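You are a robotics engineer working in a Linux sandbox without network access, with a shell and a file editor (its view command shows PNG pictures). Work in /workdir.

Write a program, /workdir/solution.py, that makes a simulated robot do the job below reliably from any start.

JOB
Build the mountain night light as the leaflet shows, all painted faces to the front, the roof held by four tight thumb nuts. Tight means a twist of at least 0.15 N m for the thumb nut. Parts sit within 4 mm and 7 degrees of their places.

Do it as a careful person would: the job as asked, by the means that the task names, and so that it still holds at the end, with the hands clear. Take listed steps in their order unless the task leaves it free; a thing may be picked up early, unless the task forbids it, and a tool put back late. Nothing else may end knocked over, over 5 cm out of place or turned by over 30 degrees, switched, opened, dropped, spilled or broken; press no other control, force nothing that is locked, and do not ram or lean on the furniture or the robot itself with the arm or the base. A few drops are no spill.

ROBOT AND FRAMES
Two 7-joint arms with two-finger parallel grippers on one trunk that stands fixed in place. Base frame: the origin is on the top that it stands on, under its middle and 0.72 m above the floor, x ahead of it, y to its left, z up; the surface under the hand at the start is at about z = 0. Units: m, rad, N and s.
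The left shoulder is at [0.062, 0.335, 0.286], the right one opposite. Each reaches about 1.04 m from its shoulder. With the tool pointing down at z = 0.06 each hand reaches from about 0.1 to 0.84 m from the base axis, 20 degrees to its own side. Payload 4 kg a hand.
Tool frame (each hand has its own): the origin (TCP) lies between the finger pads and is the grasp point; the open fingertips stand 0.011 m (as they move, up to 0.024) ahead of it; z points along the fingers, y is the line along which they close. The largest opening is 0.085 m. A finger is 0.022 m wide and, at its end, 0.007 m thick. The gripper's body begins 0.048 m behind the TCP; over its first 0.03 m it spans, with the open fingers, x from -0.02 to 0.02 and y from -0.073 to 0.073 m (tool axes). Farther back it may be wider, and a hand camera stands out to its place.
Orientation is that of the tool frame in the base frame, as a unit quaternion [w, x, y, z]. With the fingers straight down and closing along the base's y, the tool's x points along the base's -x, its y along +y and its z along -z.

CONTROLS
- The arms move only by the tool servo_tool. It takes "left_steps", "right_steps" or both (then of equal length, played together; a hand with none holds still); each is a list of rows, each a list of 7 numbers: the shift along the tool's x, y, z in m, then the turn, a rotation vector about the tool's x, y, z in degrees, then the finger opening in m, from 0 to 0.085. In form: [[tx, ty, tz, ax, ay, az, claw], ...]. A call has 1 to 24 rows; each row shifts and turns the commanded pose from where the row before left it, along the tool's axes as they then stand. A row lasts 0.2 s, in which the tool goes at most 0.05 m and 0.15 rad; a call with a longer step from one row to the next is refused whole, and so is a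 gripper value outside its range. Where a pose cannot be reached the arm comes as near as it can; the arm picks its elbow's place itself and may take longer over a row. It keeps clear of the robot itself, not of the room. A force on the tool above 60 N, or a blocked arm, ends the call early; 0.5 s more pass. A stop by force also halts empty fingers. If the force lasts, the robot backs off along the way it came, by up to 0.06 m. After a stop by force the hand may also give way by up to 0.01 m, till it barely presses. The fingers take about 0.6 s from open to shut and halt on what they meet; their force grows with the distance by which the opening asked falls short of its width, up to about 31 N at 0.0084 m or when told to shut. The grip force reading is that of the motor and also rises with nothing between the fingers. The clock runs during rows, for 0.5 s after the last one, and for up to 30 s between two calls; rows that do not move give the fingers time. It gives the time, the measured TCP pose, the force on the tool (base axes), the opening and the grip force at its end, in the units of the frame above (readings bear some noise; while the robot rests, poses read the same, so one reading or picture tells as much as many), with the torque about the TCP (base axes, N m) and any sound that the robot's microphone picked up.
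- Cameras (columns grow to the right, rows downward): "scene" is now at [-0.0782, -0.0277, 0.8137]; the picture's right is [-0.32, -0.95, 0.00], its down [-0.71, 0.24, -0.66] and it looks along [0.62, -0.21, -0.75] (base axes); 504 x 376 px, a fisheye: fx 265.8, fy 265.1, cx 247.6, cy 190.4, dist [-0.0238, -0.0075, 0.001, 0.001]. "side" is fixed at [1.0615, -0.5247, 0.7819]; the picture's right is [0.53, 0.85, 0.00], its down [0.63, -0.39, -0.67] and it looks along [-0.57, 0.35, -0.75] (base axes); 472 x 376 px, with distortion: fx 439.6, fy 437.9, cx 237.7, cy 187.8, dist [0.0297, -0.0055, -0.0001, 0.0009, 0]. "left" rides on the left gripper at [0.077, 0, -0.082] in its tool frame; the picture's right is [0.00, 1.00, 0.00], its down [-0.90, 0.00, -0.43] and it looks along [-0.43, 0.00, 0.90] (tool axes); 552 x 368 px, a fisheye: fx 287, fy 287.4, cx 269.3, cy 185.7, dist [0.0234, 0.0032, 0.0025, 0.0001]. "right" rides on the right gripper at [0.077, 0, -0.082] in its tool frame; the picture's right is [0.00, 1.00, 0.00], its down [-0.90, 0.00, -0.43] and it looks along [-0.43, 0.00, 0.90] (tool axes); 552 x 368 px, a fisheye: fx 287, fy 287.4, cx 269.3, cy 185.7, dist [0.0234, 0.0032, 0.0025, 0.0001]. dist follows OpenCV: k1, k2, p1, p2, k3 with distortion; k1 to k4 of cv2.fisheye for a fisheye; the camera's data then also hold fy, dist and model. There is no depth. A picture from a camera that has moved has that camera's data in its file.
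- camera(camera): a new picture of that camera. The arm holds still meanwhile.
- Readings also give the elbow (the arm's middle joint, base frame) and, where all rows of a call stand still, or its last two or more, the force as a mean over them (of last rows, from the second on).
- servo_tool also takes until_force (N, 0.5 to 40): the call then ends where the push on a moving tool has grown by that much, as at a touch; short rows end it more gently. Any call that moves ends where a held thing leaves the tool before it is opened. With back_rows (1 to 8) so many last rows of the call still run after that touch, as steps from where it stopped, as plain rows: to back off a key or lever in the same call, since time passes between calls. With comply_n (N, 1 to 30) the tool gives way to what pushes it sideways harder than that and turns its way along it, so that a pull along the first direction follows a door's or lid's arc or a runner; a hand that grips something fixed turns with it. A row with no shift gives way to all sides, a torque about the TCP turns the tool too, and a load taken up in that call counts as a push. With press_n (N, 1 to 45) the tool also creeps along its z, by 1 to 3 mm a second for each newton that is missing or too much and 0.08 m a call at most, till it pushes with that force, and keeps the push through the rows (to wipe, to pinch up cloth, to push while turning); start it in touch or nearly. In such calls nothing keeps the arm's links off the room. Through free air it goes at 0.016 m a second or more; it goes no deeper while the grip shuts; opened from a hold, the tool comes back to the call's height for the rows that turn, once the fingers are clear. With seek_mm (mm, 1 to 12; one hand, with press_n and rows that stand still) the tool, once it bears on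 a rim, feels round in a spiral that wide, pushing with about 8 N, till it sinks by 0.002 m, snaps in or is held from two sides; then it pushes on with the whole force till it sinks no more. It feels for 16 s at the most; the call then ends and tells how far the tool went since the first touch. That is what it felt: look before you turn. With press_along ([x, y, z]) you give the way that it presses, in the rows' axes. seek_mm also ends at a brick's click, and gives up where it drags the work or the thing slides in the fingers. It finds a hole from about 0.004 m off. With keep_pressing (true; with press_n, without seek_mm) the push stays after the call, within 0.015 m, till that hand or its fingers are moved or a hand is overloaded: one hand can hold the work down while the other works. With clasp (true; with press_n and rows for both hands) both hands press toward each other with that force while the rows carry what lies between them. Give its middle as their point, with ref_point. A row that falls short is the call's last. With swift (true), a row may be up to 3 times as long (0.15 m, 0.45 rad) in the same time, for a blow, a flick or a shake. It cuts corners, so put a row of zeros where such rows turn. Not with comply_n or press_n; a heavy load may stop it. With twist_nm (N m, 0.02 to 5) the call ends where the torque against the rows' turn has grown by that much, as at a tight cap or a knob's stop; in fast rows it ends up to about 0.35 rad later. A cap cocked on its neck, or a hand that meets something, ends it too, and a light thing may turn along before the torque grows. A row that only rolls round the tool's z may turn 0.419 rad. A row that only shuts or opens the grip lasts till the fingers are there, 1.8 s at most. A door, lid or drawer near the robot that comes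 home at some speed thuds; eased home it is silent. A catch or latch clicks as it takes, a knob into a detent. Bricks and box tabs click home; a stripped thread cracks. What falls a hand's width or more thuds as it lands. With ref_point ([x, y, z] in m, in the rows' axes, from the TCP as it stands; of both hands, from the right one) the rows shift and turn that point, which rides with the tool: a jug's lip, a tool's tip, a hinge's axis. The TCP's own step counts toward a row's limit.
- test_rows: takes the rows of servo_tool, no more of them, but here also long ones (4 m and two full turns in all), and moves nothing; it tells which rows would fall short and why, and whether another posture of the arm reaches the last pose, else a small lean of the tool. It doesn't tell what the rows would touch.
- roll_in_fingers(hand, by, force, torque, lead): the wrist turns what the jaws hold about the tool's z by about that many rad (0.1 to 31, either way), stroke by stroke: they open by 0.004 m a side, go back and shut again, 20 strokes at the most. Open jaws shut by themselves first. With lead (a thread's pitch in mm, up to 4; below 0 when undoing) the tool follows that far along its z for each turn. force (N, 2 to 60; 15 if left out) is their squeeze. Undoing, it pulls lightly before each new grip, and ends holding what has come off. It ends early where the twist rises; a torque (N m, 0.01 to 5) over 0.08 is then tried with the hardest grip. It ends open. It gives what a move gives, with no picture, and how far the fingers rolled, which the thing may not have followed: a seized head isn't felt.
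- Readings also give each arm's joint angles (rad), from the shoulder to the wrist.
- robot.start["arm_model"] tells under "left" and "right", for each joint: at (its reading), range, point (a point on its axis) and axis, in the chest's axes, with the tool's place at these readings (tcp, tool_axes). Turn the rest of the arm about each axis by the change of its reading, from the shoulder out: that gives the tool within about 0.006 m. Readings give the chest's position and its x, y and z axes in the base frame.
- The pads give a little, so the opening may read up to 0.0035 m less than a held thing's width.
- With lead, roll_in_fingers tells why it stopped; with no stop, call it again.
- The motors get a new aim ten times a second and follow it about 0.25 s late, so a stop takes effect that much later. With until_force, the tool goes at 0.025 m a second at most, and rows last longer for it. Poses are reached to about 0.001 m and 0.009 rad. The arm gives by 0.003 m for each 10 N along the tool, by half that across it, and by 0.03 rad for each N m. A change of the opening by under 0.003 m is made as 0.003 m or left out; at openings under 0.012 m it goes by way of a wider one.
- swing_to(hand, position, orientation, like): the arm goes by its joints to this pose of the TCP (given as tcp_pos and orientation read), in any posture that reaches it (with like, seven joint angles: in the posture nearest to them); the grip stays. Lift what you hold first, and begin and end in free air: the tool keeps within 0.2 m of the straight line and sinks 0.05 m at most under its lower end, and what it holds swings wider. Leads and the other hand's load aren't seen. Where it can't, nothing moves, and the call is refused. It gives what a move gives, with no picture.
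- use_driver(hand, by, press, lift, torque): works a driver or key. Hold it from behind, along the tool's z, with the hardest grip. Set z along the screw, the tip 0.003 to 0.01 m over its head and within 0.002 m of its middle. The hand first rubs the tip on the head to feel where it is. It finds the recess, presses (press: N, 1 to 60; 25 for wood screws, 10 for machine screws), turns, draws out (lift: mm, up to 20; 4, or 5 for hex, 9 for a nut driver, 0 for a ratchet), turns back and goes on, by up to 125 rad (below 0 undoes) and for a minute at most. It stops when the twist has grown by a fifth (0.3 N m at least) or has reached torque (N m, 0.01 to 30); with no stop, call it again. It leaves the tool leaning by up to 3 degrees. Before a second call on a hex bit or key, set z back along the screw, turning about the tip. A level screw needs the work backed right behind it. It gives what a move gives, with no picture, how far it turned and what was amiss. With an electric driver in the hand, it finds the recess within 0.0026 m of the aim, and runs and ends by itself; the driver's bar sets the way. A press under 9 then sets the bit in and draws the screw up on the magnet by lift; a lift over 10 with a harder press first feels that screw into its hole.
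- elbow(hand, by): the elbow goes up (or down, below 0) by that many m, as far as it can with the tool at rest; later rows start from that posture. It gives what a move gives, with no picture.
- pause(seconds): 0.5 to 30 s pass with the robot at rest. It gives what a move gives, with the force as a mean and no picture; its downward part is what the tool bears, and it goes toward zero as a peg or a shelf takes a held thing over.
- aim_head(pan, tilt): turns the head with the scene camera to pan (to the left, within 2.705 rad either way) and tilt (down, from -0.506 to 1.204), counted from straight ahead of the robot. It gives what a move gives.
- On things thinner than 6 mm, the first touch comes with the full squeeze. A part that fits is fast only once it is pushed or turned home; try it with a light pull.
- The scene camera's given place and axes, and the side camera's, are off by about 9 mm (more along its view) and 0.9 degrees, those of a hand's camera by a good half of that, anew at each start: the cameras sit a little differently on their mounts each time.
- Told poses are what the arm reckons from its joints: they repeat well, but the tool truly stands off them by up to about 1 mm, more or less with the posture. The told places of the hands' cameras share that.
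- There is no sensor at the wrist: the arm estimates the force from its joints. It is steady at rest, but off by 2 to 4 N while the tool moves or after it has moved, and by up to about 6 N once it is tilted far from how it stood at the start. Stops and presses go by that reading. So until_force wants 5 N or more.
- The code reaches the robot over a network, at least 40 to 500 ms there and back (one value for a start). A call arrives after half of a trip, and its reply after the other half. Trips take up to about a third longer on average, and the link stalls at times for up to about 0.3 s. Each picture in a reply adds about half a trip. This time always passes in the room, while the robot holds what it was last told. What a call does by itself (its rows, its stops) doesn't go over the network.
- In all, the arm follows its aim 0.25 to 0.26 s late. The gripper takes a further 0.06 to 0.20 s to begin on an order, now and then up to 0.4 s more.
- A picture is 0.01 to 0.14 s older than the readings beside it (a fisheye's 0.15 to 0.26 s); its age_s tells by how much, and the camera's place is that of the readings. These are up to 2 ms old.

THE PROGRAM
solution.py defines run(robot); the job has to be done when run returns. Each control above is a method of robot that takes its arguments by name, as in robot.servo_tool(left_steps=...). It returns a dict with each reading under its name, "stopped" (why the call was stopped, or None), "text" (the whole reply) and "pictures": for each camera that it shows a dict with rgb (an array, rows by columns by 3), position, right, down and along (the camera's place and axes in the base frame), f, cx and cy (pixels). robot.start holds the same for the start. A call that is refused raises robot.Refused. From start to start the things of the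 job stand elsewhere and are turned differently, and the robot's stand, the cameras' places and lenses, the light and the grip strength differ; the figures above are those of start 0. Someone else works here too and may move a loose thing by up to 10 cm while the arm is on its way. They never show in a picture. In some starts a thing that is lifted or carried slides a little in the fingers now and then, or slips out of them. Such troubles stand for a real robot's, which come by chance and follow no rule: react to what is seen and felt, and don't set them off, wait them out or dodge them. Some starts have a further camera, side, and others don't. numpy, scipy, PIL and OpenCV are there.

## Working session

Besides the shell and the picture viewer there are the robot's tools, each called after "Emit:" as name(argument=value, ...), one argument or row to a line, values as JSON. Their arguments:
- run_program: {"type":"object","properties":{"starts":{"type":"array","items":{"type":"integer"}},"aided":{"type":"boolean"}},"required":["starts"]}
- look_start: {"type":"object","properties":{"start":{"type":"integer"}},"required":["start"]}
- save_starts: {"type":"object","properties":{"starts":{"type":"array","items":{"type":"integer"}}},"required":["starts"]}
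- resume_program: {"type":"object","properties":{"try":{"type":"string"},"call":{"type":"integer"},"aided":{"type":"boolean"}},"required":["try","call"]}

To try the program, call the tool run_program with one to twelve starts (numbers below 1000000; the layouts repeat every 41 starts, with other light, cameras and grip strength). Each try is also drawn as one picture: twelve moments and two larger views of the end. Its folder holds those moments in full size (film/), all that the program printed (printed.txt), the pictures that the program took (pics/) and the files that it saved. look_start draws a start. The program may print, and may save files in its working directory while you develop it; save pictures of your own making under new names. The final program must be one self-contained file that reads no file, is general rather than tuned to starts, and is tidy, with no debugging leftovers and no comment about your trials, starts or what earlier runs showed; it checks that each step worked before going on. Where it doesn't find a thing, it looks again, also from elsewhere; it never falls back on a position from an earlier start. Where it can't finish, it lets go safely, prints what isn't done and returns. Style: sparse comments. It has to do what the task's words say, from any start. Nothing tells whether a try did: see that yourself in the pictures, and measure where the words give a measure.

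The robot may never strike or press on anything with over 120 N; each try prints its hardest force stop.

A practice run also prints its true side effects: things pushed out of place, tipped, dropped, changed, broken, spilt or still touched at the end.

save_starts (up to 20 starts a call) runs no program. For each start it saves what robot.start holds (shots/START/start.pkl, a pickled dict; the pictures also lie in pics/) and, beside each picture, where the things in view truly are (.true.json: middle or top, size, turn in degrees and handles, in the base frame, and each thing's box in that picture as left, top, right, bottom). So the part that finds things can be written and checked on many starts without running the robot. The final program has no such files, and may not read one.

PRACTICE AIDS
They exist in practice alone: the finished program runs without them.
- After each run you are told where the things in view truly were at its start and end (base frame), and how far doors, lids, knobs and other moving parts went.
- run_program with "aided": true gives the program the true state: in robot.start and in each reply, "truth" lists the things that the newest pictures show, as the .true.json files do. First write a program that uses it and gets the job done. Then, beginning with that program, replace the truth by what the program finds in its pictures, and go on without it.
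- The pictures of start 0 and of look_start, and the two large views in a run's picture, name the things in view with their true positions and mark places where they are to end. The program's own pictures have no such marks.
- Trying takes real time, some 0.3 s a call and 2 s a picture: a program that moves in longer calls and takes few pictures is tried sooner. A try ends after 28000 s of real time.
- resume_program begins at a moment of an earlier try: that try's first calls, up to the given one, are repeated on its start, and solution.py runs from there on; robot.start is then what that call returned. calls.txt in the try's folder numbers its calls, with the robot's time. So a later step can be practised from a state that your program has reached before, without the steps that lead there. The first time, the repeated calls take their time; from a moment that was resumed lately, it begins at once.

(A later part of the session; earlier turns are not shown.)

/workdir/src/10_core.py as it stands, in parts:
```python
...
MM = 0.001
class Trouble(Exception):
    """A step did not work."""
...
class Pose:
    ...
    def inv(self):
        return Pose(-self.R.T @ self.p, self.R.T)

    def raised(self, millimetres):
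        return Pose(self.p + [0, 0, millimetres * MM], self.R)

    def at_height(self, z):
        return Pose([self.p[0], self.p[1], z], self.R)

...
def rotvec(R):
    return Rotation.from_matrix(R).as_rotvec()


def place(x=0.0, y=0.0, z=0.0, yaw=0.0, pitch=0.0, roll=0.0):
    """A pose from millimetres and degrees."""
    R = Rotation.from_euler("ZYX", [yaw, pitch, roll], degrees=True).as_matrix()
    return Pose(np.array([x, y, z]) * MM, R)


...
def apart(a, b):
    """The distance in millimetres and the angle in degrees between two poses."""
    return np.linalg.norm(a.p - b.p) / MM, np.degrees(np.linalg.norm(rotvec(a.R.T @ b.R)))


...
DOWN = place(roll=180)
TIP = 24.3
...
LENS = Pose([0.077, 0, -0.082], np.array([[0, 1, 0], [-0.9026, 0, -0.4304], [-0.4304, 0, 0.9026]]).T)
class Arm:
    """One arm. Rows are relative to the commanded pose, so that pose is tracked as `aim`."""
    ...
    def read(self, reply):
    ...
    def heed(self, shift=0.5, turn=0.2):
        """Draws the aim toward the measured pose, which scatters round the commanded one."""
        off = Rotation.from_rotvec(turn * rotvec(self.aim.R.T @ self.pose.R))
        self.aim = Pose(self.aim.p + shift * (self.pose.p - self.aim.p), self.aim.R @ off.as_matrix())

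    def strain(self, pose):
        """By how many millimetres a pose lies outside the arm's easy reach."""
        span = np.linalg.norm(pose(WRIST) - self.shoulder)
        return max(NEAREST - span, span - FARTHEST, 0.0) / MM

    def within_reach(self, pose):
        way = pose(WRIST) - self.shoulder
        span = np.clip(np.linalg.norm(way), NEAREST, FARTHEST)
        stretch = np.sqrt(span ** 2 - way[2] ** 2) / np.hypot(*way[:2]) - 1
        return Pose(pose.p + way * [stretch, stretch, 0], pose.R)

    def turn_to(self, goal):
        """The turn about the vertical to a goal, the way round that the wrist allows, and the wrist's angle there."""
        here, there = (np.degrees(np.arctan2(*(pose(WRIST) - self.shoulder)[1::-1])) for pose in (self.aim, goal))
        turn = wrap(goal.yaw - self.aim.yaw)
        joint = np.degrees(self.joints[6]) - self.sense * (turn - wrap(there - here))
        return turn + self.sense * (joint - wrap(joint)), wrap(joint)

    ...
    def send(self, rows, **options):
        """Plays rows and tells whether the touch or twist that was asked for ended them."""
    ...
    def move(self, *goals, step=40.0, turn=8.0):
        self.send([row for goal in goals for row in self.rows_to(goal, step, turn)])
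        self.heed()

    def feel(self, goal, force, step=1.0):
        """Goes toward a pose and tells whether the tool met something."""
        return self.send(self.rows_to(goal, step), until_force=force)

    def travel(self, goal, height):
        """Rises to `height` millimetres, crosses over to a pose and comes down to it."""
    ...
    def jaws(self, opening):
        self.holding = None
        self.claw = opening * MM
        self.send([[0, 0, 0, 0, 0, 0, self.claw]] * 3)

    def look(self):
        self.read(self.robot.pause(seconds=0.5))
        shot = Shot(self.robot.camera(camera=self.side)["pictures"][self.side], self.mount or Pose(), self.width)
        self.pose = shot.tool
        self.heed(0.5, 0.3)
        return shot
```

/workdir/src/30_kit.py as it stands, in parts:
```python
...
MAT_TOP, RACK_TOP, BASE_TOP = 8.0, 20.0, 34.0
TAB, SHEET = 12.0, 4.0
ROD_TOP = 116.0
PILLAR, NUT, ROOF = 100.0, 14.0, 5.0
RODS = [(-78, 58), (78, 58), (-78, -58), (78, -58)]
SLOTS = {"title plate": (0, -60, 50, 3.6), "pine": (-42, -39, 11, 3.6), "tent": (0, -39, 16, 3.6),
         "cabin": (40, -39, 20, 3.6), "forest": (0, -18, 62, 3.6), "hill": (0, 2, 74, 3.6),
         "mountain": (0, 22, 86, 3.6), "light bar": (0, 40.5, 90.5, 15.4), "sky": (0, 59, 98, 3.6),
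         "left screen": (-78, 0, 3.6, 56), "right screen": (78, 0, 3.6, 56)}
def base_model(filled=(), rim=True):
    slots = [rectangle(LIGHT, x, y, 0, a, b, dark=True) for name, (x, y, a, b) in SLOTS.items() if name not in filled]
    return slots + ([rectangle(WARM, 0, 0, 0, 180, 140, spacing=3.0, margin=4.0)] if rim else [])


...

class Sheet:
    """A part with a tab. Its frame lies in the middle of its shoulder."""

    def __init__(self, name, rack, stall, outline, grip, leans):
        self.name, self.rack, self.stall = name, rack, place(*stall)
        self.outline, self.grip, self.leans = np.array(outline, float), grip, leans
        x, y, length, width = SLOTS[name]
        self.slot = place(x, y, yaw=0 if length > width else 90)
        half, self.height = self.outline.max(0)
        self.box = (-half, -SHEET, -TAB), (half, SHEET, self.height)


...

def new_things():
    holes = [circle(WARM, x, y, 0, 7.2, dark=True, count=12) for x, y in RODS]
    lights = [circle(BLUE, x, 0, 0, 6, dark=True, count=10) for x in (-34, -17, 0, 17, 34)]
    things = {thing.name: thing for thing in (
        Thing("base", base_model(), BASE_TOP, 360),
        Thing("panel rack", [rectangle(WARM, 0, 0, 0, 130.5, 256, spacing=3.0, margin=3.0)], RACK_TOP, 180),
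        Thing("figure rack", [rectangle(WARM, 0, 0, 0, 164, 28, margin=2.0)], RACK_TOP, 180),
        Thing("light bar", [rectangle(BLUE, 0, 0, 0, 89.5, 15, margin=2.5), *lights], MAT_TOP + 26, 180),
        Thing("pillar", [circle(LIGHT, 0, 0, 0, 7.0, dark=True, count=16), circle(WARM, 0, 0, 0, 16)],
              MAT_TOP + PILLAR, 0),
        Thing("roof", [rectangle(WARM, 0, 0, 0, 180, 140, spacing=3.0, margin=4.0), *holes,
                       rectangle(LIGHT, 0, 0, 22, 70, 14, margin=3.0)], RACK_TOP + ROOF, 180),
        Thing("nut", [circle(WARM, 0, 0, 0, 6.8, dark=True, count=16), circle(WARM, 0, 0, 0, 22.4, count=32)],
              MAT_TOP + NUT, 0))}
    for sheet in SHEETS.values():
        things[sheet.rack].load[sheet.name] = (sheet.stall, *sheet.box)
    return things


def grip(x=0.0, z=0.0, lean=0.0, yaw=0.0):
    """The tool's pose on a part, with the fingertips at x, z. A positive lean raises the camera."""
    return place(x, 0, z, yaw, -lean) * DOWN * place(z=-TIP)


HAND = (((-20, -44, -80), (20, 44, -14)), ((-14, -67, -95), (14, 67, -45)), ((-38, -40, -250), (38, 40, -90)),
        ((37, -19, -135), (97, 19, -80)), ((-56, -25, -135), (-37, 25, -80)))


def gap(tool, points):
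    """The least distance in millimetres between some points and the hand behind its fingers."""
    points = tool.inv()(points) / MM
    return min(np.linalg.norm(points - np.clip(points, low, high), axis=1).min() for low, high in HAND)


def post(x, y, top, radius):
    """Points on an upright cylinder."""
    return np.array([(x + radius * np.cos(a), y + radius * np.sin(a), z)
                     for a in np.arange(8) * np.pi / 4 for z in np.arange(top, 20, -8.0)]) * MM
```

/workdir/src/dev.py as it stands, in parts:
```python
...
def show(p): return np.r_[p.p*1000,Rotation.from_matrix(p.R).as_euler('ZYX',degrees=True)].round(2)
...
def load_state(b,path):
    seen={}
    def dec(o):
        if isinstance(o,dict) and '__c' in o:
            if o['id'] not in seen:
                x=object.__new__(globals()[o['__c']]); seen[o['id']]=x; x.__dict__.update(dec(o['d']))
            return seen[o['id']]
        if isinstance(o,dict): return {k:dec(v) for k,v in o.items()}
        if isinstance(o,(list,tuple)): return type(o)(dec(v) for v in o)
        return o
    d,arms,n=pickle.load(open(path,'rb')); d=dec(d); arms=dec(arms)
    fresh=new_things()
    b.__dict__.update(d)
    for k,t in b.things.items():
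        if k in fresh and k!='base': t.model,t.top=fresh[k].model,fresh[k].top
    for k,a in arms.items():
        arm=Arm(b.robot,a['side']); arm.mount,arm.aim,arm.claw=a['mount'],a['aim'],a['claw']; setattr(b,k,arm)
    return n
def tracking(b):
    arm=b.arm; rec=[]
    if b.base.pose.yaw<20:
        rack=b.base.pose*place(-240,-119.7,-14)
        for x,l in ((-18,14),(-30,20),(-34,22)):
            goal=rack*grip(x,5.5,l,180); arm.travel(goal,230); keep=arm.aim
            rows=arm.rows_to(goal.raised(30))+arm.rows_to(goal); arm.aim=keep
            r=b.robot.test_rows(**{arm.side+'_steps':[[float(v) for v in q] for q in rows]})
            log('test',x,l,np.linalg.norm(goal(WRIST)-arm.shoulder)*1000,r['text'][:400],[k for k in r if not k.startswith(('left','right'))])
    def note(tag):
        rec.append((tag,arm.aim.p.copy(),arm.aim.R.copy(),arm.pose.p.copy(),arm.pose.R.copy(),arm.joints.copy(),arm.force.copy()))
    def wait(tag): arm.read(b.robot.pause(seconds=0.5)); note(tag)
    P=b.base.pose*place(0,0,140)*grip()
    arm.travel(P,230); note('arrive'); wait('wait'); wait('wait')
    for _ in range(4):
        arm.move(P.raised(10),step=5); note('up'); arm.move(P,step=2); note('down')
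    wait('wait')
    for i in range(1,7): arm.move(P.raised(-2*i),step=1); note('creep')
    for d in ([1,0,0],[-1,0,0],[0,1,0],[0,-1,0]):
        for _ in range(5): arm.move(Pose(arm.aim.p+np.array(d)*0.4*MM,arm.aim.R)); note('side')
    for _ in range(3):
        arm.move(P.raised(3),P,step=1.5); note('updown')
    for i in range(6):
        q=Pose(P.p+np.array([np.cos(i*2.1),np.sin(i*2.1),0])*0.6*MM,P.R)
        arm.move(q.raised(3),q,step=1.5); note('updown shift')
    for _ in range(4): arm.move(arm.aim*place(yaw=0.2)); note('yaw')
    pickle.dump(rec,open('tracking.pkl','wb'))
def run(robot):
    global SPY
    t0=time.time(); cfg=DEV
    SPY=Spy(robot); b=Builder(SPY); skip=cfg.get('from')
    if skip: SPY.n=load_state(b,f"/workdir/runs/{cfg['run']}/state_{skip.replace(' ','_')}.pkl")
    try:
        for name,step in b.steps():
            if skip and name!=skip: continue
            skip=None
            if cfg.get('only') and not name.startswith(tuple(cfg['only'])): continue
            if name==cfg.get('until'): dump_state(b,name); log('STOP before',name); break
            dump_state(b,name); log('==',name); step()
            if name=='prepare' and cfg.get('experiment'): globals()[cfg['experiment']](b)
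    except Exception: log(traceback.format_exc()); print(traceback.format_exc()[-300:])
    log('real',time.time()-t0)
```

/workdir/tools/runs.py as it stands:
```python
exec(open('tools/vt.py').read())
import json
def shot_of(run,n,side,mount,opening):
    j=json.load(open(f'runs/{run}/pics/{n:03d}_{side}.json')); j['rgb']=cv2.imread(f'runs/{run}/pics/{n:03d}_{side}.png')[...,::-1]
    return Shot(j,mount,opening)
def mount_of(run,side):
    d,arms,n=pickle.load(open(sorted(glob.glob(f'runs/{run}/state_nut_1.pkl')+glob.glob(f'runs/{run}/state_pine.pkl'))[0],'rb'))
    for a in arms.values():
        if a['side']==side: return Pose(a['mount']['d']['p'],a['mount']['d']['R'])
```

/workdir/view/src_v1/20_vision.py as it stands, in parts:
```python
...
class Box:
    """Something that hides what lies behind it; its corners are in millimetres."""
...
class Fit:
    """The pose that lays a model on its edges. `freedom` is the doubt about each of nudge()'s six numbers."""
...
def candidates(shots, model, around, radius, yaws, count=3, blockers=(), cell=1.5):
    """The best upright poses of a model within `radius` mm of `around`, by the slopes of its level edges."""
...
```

```bash
cd /workdir && python3 - <<'EOF'
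p='src/30_kit.py'; s=open(p).read()
a=s.index('class Sheet:'); b=s.index('def new_things')
new='''def grip(x=0.0, z=0.0, lean=0.0, yaw=0.0):
    """The tool's pose on a part, with the fingertips at x, z. A positive lean raises the camera."""
    return place(x, 0, z, yaw, -lean) * DOWN * place(z=-TIP)


LEANS = (0, 4, -4, 8, -8, 12, -12, 16, 20)


def grips(x, z, leans=LEANS, yaws=(0, 180)):
    return [grip(x, z, lean, yaw) for yaw in yaws for lean in leans]


class Sheet:
    """A part with a tab. Its frame lies in the middle of its shoulder."""

    def __init__(self, name, rack, stall, outline, holds):
        self.name, self.rack, self.stall = name, rack, place(*stall)
        self.outline, self.holds = np.array(outline, float), holds
        x, y, length, width = SLOTS[name]
        self.slot = place(x, y, yaw=0 if length > width else 90)
        half, self.height = self.outline.max(0)
        self.box = (-half, -SHEET, -TAB), (half, SHEET, self.height)


SCREEN = [(-45, 98), (45, 98)]
SHEETS = {sheet.name: sheet for sheet in (
    Sheet("title plate", "panel rack", (0, -113), [(-50, 16), (50, 16)],
          [grip(side * x, z, lean, yaw) for side, yaw in ((1, 0), (-1, 180))
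           for x, z, lean in ((18, 5.5, 13), (26, 6, 16), (32, 6, 18), (38, 6.5, 22))]),
    Sheet("pine", "figure rack", (-60, 0), [(-9, 10), (0, 42), (9, 10)], grips(0, 18, (-4, 4, -6, 6))),
    Sheet("tent", "figure rack", (-2, 0), [(-14, 4), (0, 30), (14, 4)], grips(0, 14, (4, -4))),
    Sheet("cabin", "figure rack", (58, 0), [(-12, 19), (0, 31), (12, 19)], grips(0, 16, (6, -6, 8, -8))),
    Sheet("forest", "panel rack", (0, -76), [(-64, 16), (-62, 16), (-51, 46), (-41, 16), (-31, 38), (-23, 16),
                                             (41, 16), (50, 42), (59, 16), (64, 16)],
          grips(-21, 6, (0, 4, -4)) + [grip(-22 - lean / 5, 7 + lean / 10, lean, 180) for lean in (8, 12, 16, 20, 24)]),
    Sheet("hill", "panel rack", (0, -39), [(-64, 24), (-42, 38), (-16, 30), (30, 56), (64, 30)], grips(15, 30)),
    Sheet("mountain", "panel rack", (0, -2), [(-64, 45), (-26, 80), (4, 53), (25, 63), (64, 35)], grips(-24, 58)),
    Sheet("sky", "panel rack", (0, 35), [(-64, 98), (64, 98)], grips(0, 72)),
    Sheet("left screen", "panel rack", (0, 74), SCREEN, grips(0, 72)),
    Sheet("right screen", "panel rack", (0, 113), SCREEN, grips(0, 72)))}


'''
s=s[:a]+new+s[b:]
a=s.rindex('def grip(x=0.0'); b=s.index('HAND = ')
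s=s[:a]+s[b:]
open(p,'w').write(s)
EOF
cat > src/40_job.py <<'EOF'


TRAVEL = 200.0
SIGHT = Pose(LENS.p).inv()
PECKS = [(0, 0), (0, 0), (0.7, 0), (-0.7, 0), (0, 0.7), (0, -0.7), (0.7, 0.7), (-0.7, -0.7), (0.7, -0.7), (-0.7, 0.7),
         (1.5, 0), (-1.5, 0)]


class Builder:
    def __init__(self, robot):
        self.robot = robot
        self.things = new_things()
        self.base = self.things["base"]
        self.arm, self.idle = Arm(robot, "right"), Arm(robot, "left")
        self.held = None
        self.survey = []
        self.spots = {}
        self.posts = [post(*rod, ROD_TOP, 3) for rod in RODS]

    # Looking

    def park(self, arm):
        arm.travel(Pose([0.3, 0.56 * np.sign(arm.shoulder[1]), 0.4], arm.aim.R), 400)

    def look_at(self, spot, height, leans=LEANS):
        """A picture from `height` millimetres over a spot, with the hand heading as the spot does."""
        poses = [spot * place(z=height, pitch=-lean) * DOWN * SIGHT for lean in leans]
        pose = min((pose.at_height(max(pose.p[2], TRAVEL * MM)) for pose in poses), key=self.arm.strain)
        self.arm.travel(self.arm.within_reach(pose), TRAVEL)
        return self.arm.look()

    def find_base(self):
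        for x, y, yaw in ((480, -100, 0), (420, -250, 0), (420, 20, 30), (340, -100, 0), (600, -120, 0)):
            spot = place(x, y, BASE_TOP, yaw)
            shot = self.look_at(spot, 400, (15, 20, 25))
            for _, guess in candidates([shot], self.base.model, spot, 220, np.arange(0, 360, 3.0)):
                fit = Fit([shot], self.base.model, guess, (4, 4, 6, 1, 1, 3))
                if fit.share > 0.7 and fit.expected.sum() > 400:
                    self.base.pose = place(*fit.pose.p[:2] / MM, BASE_TOP, fit.pose.yaw)
                    return
        raise Trouble("the base is not in sight")

    def calibrate(self):
        middle = self.base.pose.yaw + self.arm.sense * self.arm.turn_to(self.base.pose * DOWN)[1]
        shots, guesses = [], []
        for yaw, lean, swing, height in ((0, 0, -14, 290), (-90, 10, -10, 250), (-45, -12, -30, 250),
                                         (45, 20, 10, 250), (90, 10, -10, 250)):
            spot = place(*self.base.pose.p / MM, middle + yaw)
            shot = self.look_at(spot * place(-height * np.tan(np.radians(swing))), height, (lean,))
            for _, guess in candidates([shot], self.base.model, self.base.pose, 130, np.arange(-45, 46, 3.0), 1):
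                fit = Fit([shot], self.base.model, guess, (4, 4, 6, 1, 1, 3))
                if fit.share > 0.6:
                    shots.append(shot)
                    guesses.append(fit.pose)
        if len(shots) < 4:
            raise Trouble("the base was seen too seldom to place the camera")
        mount, pose, error = calibrate(shots, self.base.model, guesses, BASE_TOP)
        log("calibrated", self.arm.side, len(shots), error, show(mount), show(pose))
        if error > 0.25:
            raise Trouble("the pictures of the base disagree")
        self.arm.mount, self.base.pose = mount, pose

    def prepare(self):
        self.park(self.idle)
        self.find_base()
        corners = [self.base.pose * place(x, y) * grip() for x in (-260, 300) for y in (-130, 110)]
        if sum(map(self.idle.strain, corners)) < sum(map(self.arm.strain, corners)):
            self.park(self.arm)
            self.arm, self.idle = self.idle, self.arm
            self.arm.travel(self.arm.within_reach((self.base.pose * DOWN).at_height(0.36)), 360)
        self.calibrate()

    def look_round(self, turn):
        """Pictures of the whole mat, from other places at each turn."""
        x, y = ((0, -20), (-40, -90), (40, 50))[turn % 3]
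        self.survey = [self.look_at(self.base.pose * place(along + x, y), 330, (15, 20, 25))
                       for along in (-210, -30, 130, 270)]
        self.spots = {}

    def sighted(self, fit, share):
        return fit.share > share and fit.expected.sum() > 24 and (fit.good >= 0.6 * share * fit.expected).all()

    def search(self, thing):
        """The places where the survey seems to show a thing, the likeliest first."""
        yaws = np.arange(-thing.symmetry / 2, thing.symmetry / 2, 3.0) if thing.symmetry else [0.0]
        around, found = self.base.pose.at_height(thing.top * MM), []
        for score, guess in candidates(self.survey, thing.model, around, 420, yaws, 3 if thing.symmetry else 10):
            fit = Fit(self.survey, thing.model, guess, (3, 3, 0, 0, 0, 3 * bool(thing.symmetry)), thing.blockers(guess))
            x, y, _ = (self.base.pose.inv() * fit.pose).p / MM
            log("  search", thing.name, score, show(self.base.pose.inv() * fit.pose), fit.share, fit.good, fit.expected)
            if self.sighted(fit, 0.45) and (abs(x) > 95 or abs(y) > 75):
                found.append((-fit.share if thing.symmetry else np.hypot(x, y), len(found), fit.pose))
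        return [pose for _, _, pose in sorted(found)]

    def refit(self, thing, shot, share=0.6):
        """Corrects a thing's pose by a picture and tells whether the thing is there."""
        blockers = thing.blockers(thing.pose)
        if self.held:
            blockers.append(Box(shot.tool * self.held[0].inv(), *self.held[1]))
        fit = Fit([shot], thing.model, thing.pose, (2, 2, 0.3, 0, 0, 1.0 * bool(thing.symmetry)), blockers)
        log("  refit", thing.name, show(thing.pose.inv() * fit.pose), fit.share, fit.expected.sum(), fit.spread)
        if fit.share < share or fit.expected.sum() < 30:
            return False
        shift, turn = apart(thing.pose, fit.pose)
        if thing is self.base and shift < 1.0 and turn < 0.5:
            fit = Fit([shot], thing.model, thing.pose, (0.12, 0.12, 0.1, 0, 0, 0.03), blockers, (2.5, 1.8))
        thing.pose = fit.pose
        return bool(thing.symmetry) or self.sighted(fit, share)

    def locate(self, thing, over=Pose(), height=270):
        """Finds a thing with a look from straight above, and looks round for it if it is not where expected."""
        for turn in range(4):
            if thing.pose is not None and self.refit(thing, self.look_at(thing.pose * over, height)):
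                return
            if thing.name not in self.spots and self.survey:
                self.spots[thing.name] = self.search(thing)
            while self.spots.get(thing.name):
                thing.pose = self.spots[thing.name].pop(0)
                if self.refit(thing, self.look_at(thing.pose * over, height)):
                    return
            thing.pose = None
            if turn < 3:
                self.look_round(turn)
        raise Trouble(f"the {thing.name} is not in sight")

    # Handling

    def choose(self, holds, *poses):
        """The grip with which the arm reaches a part's poses most easily and keeps clear of what is built."""
        arm, points = self.arm, self.base.pose(np.vstack(self.posts))

        def cost(hold):
            tools = [pose * hold for pose in poses]
            twist = max(abs(arm.turn_to(tool)[1]) for tool in tools)
            room = min(gap(tool, points) for tool in tools)
            return max(map(arm.strain, tools)) + 3 * max(0.0, 6 - room) + 100 * (room < 1) + max(0.0, twist - 160) / 10

        hold = min(holds, key=cost)
        log("  chose", show(hold), cost(hold))
        if cost(hold) > 60:
            raise Trouble("the hand cannot get at it")
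        return hold

    def take(self, source, hold, box, width, opening, clear):
        """Grips a part, lifts it free and gives the tool's pose on it."""
        arm, pose = self.arm, source * hold
        arm.claw = opening * MM
        arm.travel(pose.raised(clear + 8), TRAVEL)
        arm.move(pose.raised(clear))
        if arm.feel(pose, 9, step=5):
            raise Trouble("the fingers met something")
        arm.jaws(0)
        log("  gripped", show(pose.inv() * arm.pose), arm.width, arm.reply[f"{arm.side}_grasp_force"], arm.force)
        if abs(arm.width - width) > 1.5:
            arm.jaws(opening)
            raise Trouble("the fingers did not close on it")
        arm.holding = arm.width
        arm.heed()
        x, _, z = (source.inv() * arm.pose).p - hold.p
        tilt = rotvec(hold.R.T @ source.R.T @ arm.pose.R)[1]
        hold = Pose(hold.p + [x, 0, z], hold.R) * place(pitch=np.degrees(tilt))
        self.held = hold, box
        log("  reference", arm.look() and "")
        arm.move(arm.aim.raised(24), step=8)
        return hold

    def let_go(self, opening, rise):
        self.arm.jaws(opening)
        self.held = None
        self.arm.move(self.arm.aim.raised(rise), step=10)

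    def height_over(self, seat):
        return (self.arm.pose.p[2] - seat.p[2]) / MM

    def bring(self, seat, hold, hang, depth):
        """Carries the held part over its seat on the base and gives the tool's pose with the part home."""
        arm = self.arm
        height = BASE_TOP + ROD_TOP + 15 + hang + hold.p[2] / MM
        arm.travel((self.base.pose * seat * hold).at_height(height * MM), height)
        if not self.refit(self.base, arm.look()):
            raise Trouble("the base is not where it was")
        hover = (self.base.pose * seat * hold).raised(depth + 12)
        if arm.aim.p[2] > hover.p[2] + 20 * MM:
            arm.move(hover, step=20)
            self.refit(self.base, arm.look())
        return self.base.pose * seat * hold

    def enter(self, seat, depth):
        """Lowers the held part past a rim that it would meet `depth` mm over its seat; gives the seat as felt."""
        arm = self.arm
        arm.move(seat.raised(depth + 6), step=5)
        for x, y in PECKS:
            goal = Pose(seat.p + self.base.pose.R @ [x * MM, y * MM, 0], seat.R)
            arm.move(goal.raised(depth + 2), step=4)
            log("  before", (arm.pose.p - seat.p) / MM @ self.base.pose.R)
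            stopped = arm.feel(goal.raised(depth - 6), 5)
            log("  entry", stopped, (arm.pose.p - seat.p) / MM @ self.base.pose.R, show(seat.inv() * arm.pose)[3:], arm.force)
            if self.height_over(seat) < depth - 3:
                return goal
            arm.move(arm.aim.raised(3))
        raise Trouble("it does not go in")

    def set_down(self, seat):
        arm = self.arm
        for force in (6, 9, 12):
            stopped = arm.feel(seat.raised(-3), force)
            log("  home", stopped, (arm.pose.p - seat.p) / MM @ self.base.pose.R, show(seat.inv() * arm.pose)[3:], arm.force)
            if self.height_over(seat) < 1.5:
                return
        raise Trouble("it does not go home")

    def fill(self, name, seat, box):
        self.base.load[name] = (seat, *box)
        self.base.model = base_model(self.base.load)

    def set_sheet(self, name):
        sheet, arm = SHEETS[name], self.arm
        rack = self.things[sheet.rack]
        self.locate(rack, place(45, np.clip(sheet.stall.p[1] / MM, -70, 70)))
        slot = sheet.slot
        if "screen" in name:
            slot = min((slot, slot * place(yaw=180)), key=lambda s: abs(arm.turn_to(self.base.pose * s * DOWN)[1]))
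        hold = self.choose(sheet.holds, rack.pose * sheet.stall, self.base.pose * slot)
        above = sheet.height + TIP - hold.p[2] / MM
        hold = self.take(rack.pose * sheet.stall, hold, sheet.box, SHEET, 14, above + 10)
        del rack.load[name]
        self.set_down(self.enter(self.bring(slot, hold, TAB, TAB), TAB))
        self.let_go(12, above + 10)
        self.fill(name, slot, sheet.box)

    def set_bar(self):
        bar, arm = self.things["light bar"], self.arm
        x, y, _, _ = SLOTS["light bar"]
        slot = place(x, y - 7.7, -0.5, roll=-16) * place(0, 7.5, 26)
        self.locate(bar, place(20))
        hold = self.choose([grip(8, -9, lean) for lean in (8, 12)], bar.pose, self.base.pose * slot)
        hold = self.take(bar.pose, hold, ((-45, -8, -26), (45, 8, 0)), 15, 26, 22)
        self.bring(place(y=25) * slot, hold, 30, 0)
        seat = self.base.pose * slot * hold
        arm.move(seat.raised(9), step=5)
        stopped = arm.feel(seat.raised(-2), 5)
        log("  entry", stopped, (arm.pose.p - seat.p) / MM @ self.base.pose.R, show(seat.inv() * arm.pose)[3:], arm.force)
        arm.jaws(arm.width + 4)
        self.held = None
        arm.move(arm.aim * place(z=-16), step=3)
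        self.fill("light bar", place(x, y), ((-45, -8, 0), (45, 8, 18)))
        arm.move(arm.aim * place(z=-70), step=20)
        self.refit(self.base, self.look_at(self.base.pose * place(40, y), 260))

    def set_pillar(self, rod):
        pillar, arm = self.things["pillar"], self.arm
        seat, box = place(*rod, PILLAR), ((-8, -8, -PILLAR), (8, 8, 0))
        pillar.pose = None
        self.locate(pillar, height=190)
        hold = self.choose(grips(0, -18, yaws=(0,)), pillar.pose, pillar.pose.raised(30), self.base.pose * seat.raised(35))
        hold = self.take(pillar.pose, hold, box, 16, 28, 28)
        goal = self.enter(self.bring(seat, hold, PILLAR, ROD_TOP), ROD_TOP)
        stopped = arm.feel(goal.raised(23), 8, step=5)
        log("  down", stopped, (arm.pose.p - goal.p) / MM @ self.base.pose.R, arm.force)
        self.let_go(26, 20)
        self.fill(rod, seat, box)

    def set_roof(self):
        roof, arm = self.things["roof"], self.arm
        seat = place(z=PILLAR + ROOF)
        self.refit(self.base, self.look_at(self.base.pose * place(60), 290))
        self.locate(roof, place(60))
        hold = self.choose(grips(0, 5, yaws=(0,)), roof.pose, roof.pose.raised(150), self.base.pose * seat.raised(20))
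        hold = self.take(roof.pose, hold, ((-90, -70, -ROOF), (90, 70, 0)), 14, 26, 27)
        goal = self.base.pose * seat * hold
        arm.travel(goal.raised(32), goal.p[2] / MM + 32)
        shot = arm.look()
        fit = Fit([shot], roof.model, shot.tool * hold.inv(), (2, 2, 2, 2, 2, 2))
        log("  in hand", show(hold * shot.tool.inv() * fit.pose), fit.share, fit.good, fit.expected, fit.spread)
        self.set_down(self.enter(goal, ROD_TOP - PILLAR))
        self.let_go(26, 30)
        roof.pose = self.base.pose * seat
        self.posts.append(np.array([(x, y, seat.p[2] / MM - z) for x in range(-90, 91, 10)
                                    for y in range(-70, 71, 10) for z in (0, 30, 60)]) * MM)
        self.refit(roof, self.look_at(roof.pose * place(60), 190))

    def take_nut(self):
        """Takes up a loose nut with the tool along its axis, by way of a nearer spot if it lies too far off."""
        nut, arm = self.things["nut"], self.arm
        box = (-12, -12, -NUT), (12, 12, 0)
        upright = grips(0, 2.5 - NUT, (0,), (0, 45, -45, 90, -90))
        nut.pose = None
        self.locate(nut)
        if arm.strain(nut.pose * upright[0]) > 0:
            heading = np.degrees(np.arctan2(*(nut.pose.p - arm.shoulder)[1::-1]))
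            nut.pose = place(*nut.pose.p / MM, heading)
            near = place(*self.base.pose(np.array([145, -60, MAT_TOP + NUT - BASE_TOP]) * MM) / MM, heading)
            near = place(*self.free.p / MM, heading)
            hold = self.choose(grips(0, 4.5 - NUT, (8, 12, 16, 20), (0,)), nut.pose)
            hold = self.take(nut.pose, hold, box, 22.7, 36, 20)
            arm.move((near * hold).raised(24))
            arm.move((near * hold).raised(3), step=5)
            self.set_down(near * hold)
            self.let_go(36, 24)
            nut.pose = near
            self.locate(nut)
        self.free = nut.pose
        return self.take(nut.pose, self.choose(upright, nut.pose), box, 22.7, 36, 20)

    def set_nut(self, rod):
        roof, arm = self.things["roof"], self.arm
        hold = self.take_nut()
        goal = roof.pose * place(*rod, NUT) * hold
        arm.travel(goal.raised(40), TRAVEL)
        if not self.refit(roof, arm.look()):
            raise Trouble("the roof is not where it was")
        goal = roof.pose * place(*rod, NUT) * hold
        arm.move(goal.raised(20), step=5)
        arm.move(goal.raised(14), step=5)
        self.screw(goal, hold, rod)

    def steps(self):
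        yield "prepare", self.prepare
        for name in ("title plate", "pine", "tent", "cabin", "forest", "hill", "mountain"):
            yield name, lambda: self.set_sheet(name)
        yield "light bar", self.set_bar
        for name in ("sky", "left screen", "right screen"):
            yield name, lambda: self.set_sheet(name)
        for i, rod in enumerate(RODS):
            yield f"pillar {i + 1}", lambda: self.set_pillar(rod)
        yield "roof", self.set_roof
        for i, rod in enumerate(RODS):
            yield f"nut {i + 1}", lambda: self.set_nut(rod)
EOF
python3 - <<'EOF'
p='/workdir/src/dev.py'; s=open(p).read()
a=s.index('def tracking(b)'); b=s.index('def run(robot)')
s=s[:a]+'''def nut_height(b,goal,hold,shot):
    P=goal*hold.inv(); P=P.raised(b.height_over(goal)); shot.blockers=[]
    m=b.things['nut'].model[:1]
    f=Fit([shot],m,P,(0,2,6,0,0,0),(),(10,4,2))
    return round((f.pose.p[2]-(goal*hold.inv()).p[2])/MM,2),round((P.inv()*f.pose).p[1]/MM,2),int(f.good[0])
def screw(b,goal,hold,rod):
    arm=b.arm; index=RODS.index(rod)
    def say(tag,look=False):
        h=nut_height(b,goal,hold,arm.look()) if look else ''
        log('  ',tag,(arm.pose.p-goal.p)/MM@b.base.pose.R,'F',arm.force,'T',arm.reply.get(arm.side+'_torque'),'w',arm.width,'j7',arm.joints[6],h,arm.reply.get('stopped') or '',arm.reply.get('heard') or '')
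    def roll(deg,sink=0,**k):
        n=int(np.ceil(abs(deg)/23)); arm.aim=arm.aim*place(z=sink,yaw=deg)
        st=arm.send([[0,0,sink*MM/n,0,0,deg/n,arm.claw]]*n,**k)
        return st
    say('above',True)
    j=arm.joints[6]*arm.sense
    back=np.degrees(2.6-j)
    roll(-back); arm.heed(); say('wound back',True)
    at=Pose(goal.p,arm.aim.R)
    arm.move(at.raised(14)); say('again')
    st=arm.feel(at.raised(-2),5); say(f'touch {st}',True)
    if index==0:
        arm.move(arm.aim.raised(-0.7)); say('pressed')
        for i in range(3):
            roll(100,0.28); say('turned')
        say('end',True)
        arm.jaws(31); say('opened',True)
        for k in range(3):
            roll(-300); arm.heed(); arm.jaws(0); say('regripped')
            st=roll(300,0.83,twist_nm=0.25); say('stroke')
            arm.jaws(31); say('opened',True)
    for i in range(4):
        arm.read(b.robot.roll_in_fingers(hand=arm.side,by=15,force=15,torque=0.22,lead=1)); r=arm.reply
        log('   roll_in_fingers',{k:v for k,v in r.items() if not k.startswith(("left_","right_","chest","head","text","truth"))})
        arm.claw=arm.width*MM; arm.heed(1,1); arm.holding=None; say('rolled',True)
        if r['stopped'] or r['fingers rolled']<12: break
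    b.let_go(36,30); b.refit(b.things['roof'],arm.look())
Builder.screw=screw
'''+s[b:]
s=s.replace("    b.__dict__.update(d)\n","    b.__dict__.update(d)\n    if 'posts' not in d: b.survey=[]; b.spots={}\n")
s=s.replace("arm.mount,arm.aim,arm.claw=a['mount'],a['aim'],a['claw'];","arm.mount,arm.aim,arm.claw=a['mount'],a['aim'],a['claw']; arm.holding=a.get('holding');")
open(p,'w').write(s)
EOF
cat > /tmp/a.py <<'EOF'
exec(open('tools/runs.py').read())
import types
m=mount_of('008_start10','right')
def log(*a): print(*a)
b=object.__new__(Builder); b.things=new_things(); b.base=b.things['base']; b.base.pose=place(527.13,-160.27,34.18,5.18)
b.survey=[shot_of('008_start10',n,'right',m,85) for n in (34,37,41,45)]
for n in ('nut','pillar','roof','light bar','figure rack','panel rack'):
    t=time.time(); r=b.search(b.things[n]); print(n,len(r),time.time()-t)
EOF
python3 /tmp/a.py
```

```text
  search nut 0.7919318 [ 246.09 -120.23  -12.18    0.      0.      0.  ] 0.8958333333333334 [32 54] [32 64]
  search nut 0.78842384 [ 190.58 -120.19  -12.18    0.      0.      0.  ] 0.96875 [32 61] [32 64]
  search nut 0.71437186 [ 134.44 -120.12  -12.18    0.      0.      0.  ] 0.875 [48 78] [48 96]
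  search nut 0.6030883 [ 291.95 -139.94  -12.18    0.      0.      0.  ] 0.7777777777777778 [32 38] [32 58]
  search nut 0.50301534 [141.43 115.59 -12.18   0.     0.     0.  ] 0.5075757575757576 [42 25] [48 84]
  search nut 0.4695724 [220.52 -78.4  -12.18   0.     0.     0.  ] 0.53125 [20 31] [32 64]
  search nut 0.4561151 [170.4  -77.24 -12.18   0.     0.     0.  ] 0.5520833333333334 [20 33] [32 64]
  search nut 0.44319427 [234.48 -77.46 -12.18   0.     0.     0.  ] 0.59375 [21 36] [32 64]
  search nut 0.43129563 [298.49 -77.36 -12.18   0.     0.     0.  ] 0.8 [16 32] [16 44]
  search nut 0.39921474 [284.68 -78.65 -12.18   0.     0.     0.  ] 0.5 [21 24] [32 58]
nut 10 1.68365478515625
  search pillar 0.8151148 [197.67 -57.41  73.82   0.     0.     0.  ] 0.925 [32 42] [32 48]
  search pillar 0.7636873 [245.58 -57.44  73.82   0.     0.     0.  ] 0.9459459459459459 [32 38] [32 42]
  search pillar 0.763085 [215.07 -88.82  73.82   0.     0.     0.  ] 0.4625 [11 26] [32 48]
  search pillar 0.76176643 [149.77 -57.45  73.82   0.     0.     0.  ] 0.85 [32 36] [32 48]
  search pillar 0.6668317 [173.36 -88.86  73.82   0.     0.     0.  ] 0.4875 [12 27] [32 48]
  search pillar 0.43319303 [-5.88 46.48 73.82  0.    0.    0.  ] 0.2375 [10  9] [32 48]
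  search pillar 0.43173218 [29.58 46.22 73.82  0.    0.    0.  ] 0.2 [7 9] [32 48]
  search pillar 0.42535502 [133.33 -88.43  73.82   0.     0.     0.  ] 0.2875 [ 0 23] [32 48]
  search pillar 0.42133206 [56.03 46.18 73.82  0.    0.    0.  ] 0.3 [13 11] [32 48]
  search pillar 0.41848072 [293.47 -57.37  73.82   0.     0.     0.  ] 0.925 [16 21] [16 24]
pillar 6 2.8382835388183594
  search roof 0.7156668 [219.52  56.38  -9.18   0.     0.     0.  ] 0.8936507936507937 [398  33  16  24  12  80] [401  33  16  24  12 144]
  search roof 0.4132926 [204.57  56.37  -9.18  -0.03   0.     0.  ] 0.43923865300146414 [225  10   0   9   0  56] [419  36  24  36  24 144]
  search roof 0.34363475 [-2.8  -0.25 -9.18 -0.12  0.    0.  ] 0.3463302752293578 [285   4   5   3   5   0] [572  36  36  36  36 156]
roof 1 6.6958167552948
  search light bar 0.73381996 [ -0.18 114.17  -0.18  -0.02   0.     0.  ] 0.9298245614035088 [218  10  10  20  30  30] [222  20  20  20  30  30]
  search light bar 0.56284225 [ 16.74 114.15  -0.18  -0.03   0.     0.  ] 0.706199460916442 [172  10  20  30  30   0] [241  20  20  30  30  30]
  search light bar 0.54249287 [-17.27 114.16  -0.18   0.04   0.     0.  ] 0.6417910447761194 [147   0   8  10  20  30] [216  29  20  20  20  30]
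light bar 1 2.4101850986480713
  search figure rack 0.73820746 [   1.33 -127.13  -14.18   -0.19    0.      0.  ] 1.0 [382] [382]
  search figure rack 0.5481106 [ -34.21 -127.04  -14.18   -0.24    0.      0.  ] 0.638961038961039 [246] [385]
  search figure rack 0.54714185 [212.42 113.92 -14.18  -0.07   0.     0.  ] 0.3419354838709677 [106] [310]
figure rack 2 2.6693506240844727
  search panel rack 0.54042506 [-240.35   -6.74  -14.18    0.07    0.      0.  ] 0.9653979238754326 [279] [289]
  search panel rack 0.49032676 [-240.43   17.53  -14.18    0.06    0.      0.  ] 0.6726618705035972 [187] [278]
  search panel rack 0.38924667 [-240.3   -36.03  -14.18    0.11    0.      0.  ] 0.5691699604743083 [144] [253]
panel rack 3 3.5797841548919678
```

```bash
cd /workdir; ls -la src tools; cat tools/build.sh
```

```text
src:
total 68
drwxr-xr-x  2 agent agent  4096 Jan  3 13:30 .
drwxr-xr-x 10 agent agent  4096 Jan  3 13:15 ..
-rw-r--r--  1 agent agent  7131 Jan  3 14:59 10_core.py
-rw-r--r--  1 agent agent 12258 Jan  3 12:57 20_vision.py
-rw-r--r--  1 agent agent  5489 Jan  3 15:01 30_kit.py
-rw-r--r--  1 agent agent 16504 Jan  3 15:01 40_job.py
-rw-r--r--  1 agent agent  5952 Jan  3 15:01 dev.py
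-rw-r--r--  1 agent agent  2348 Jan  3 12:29 explore_lib.py

tools:
total 48
drwxr-xr-x  2 agent agent 4096 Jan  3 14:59 .
drwxr-xr-x 10 agent agent 4096 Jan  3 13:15 ..
-rw-r--r--  1 agent agent 4342 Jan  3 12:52 ba0.py
-rwxr-xr-x  1 agent agent  326 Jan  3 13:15 build.sh
-rw-r--r--  1 agent agent 2597 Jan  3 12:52 cam.py
-rw-r--r--  1 agent agent  727 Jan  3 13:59 jumps.py
-rw-r--r--  1 agent agent  719 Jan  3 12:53 lay.py
-rw-r--r--  1 agent agent  517 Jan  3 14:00 reach.py
-rw-r--r--  1 agent agent  513 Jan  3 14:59 runs.py
-rw-r--r--  1 agent agent  254 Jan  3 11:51 up.py
-rw-r--r--  1 agent agent 1406 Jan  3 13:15 vt.py
#!/bin/bash
# usage: build.sh final | build.sh '{"run":"007_start0","from":"hill","until":"sky"}'
cd /workdir
if [ "$1" = final ]; then cat src/[1-4]*.py src/90_run.py > solution.py
else cat src/[1-4]*.py src/dev.py > solution.py; echo "DEV=${1:-{\}}" >> solution.py; fi
python3 -m py_compile solution.py && wc -l solution.py
```

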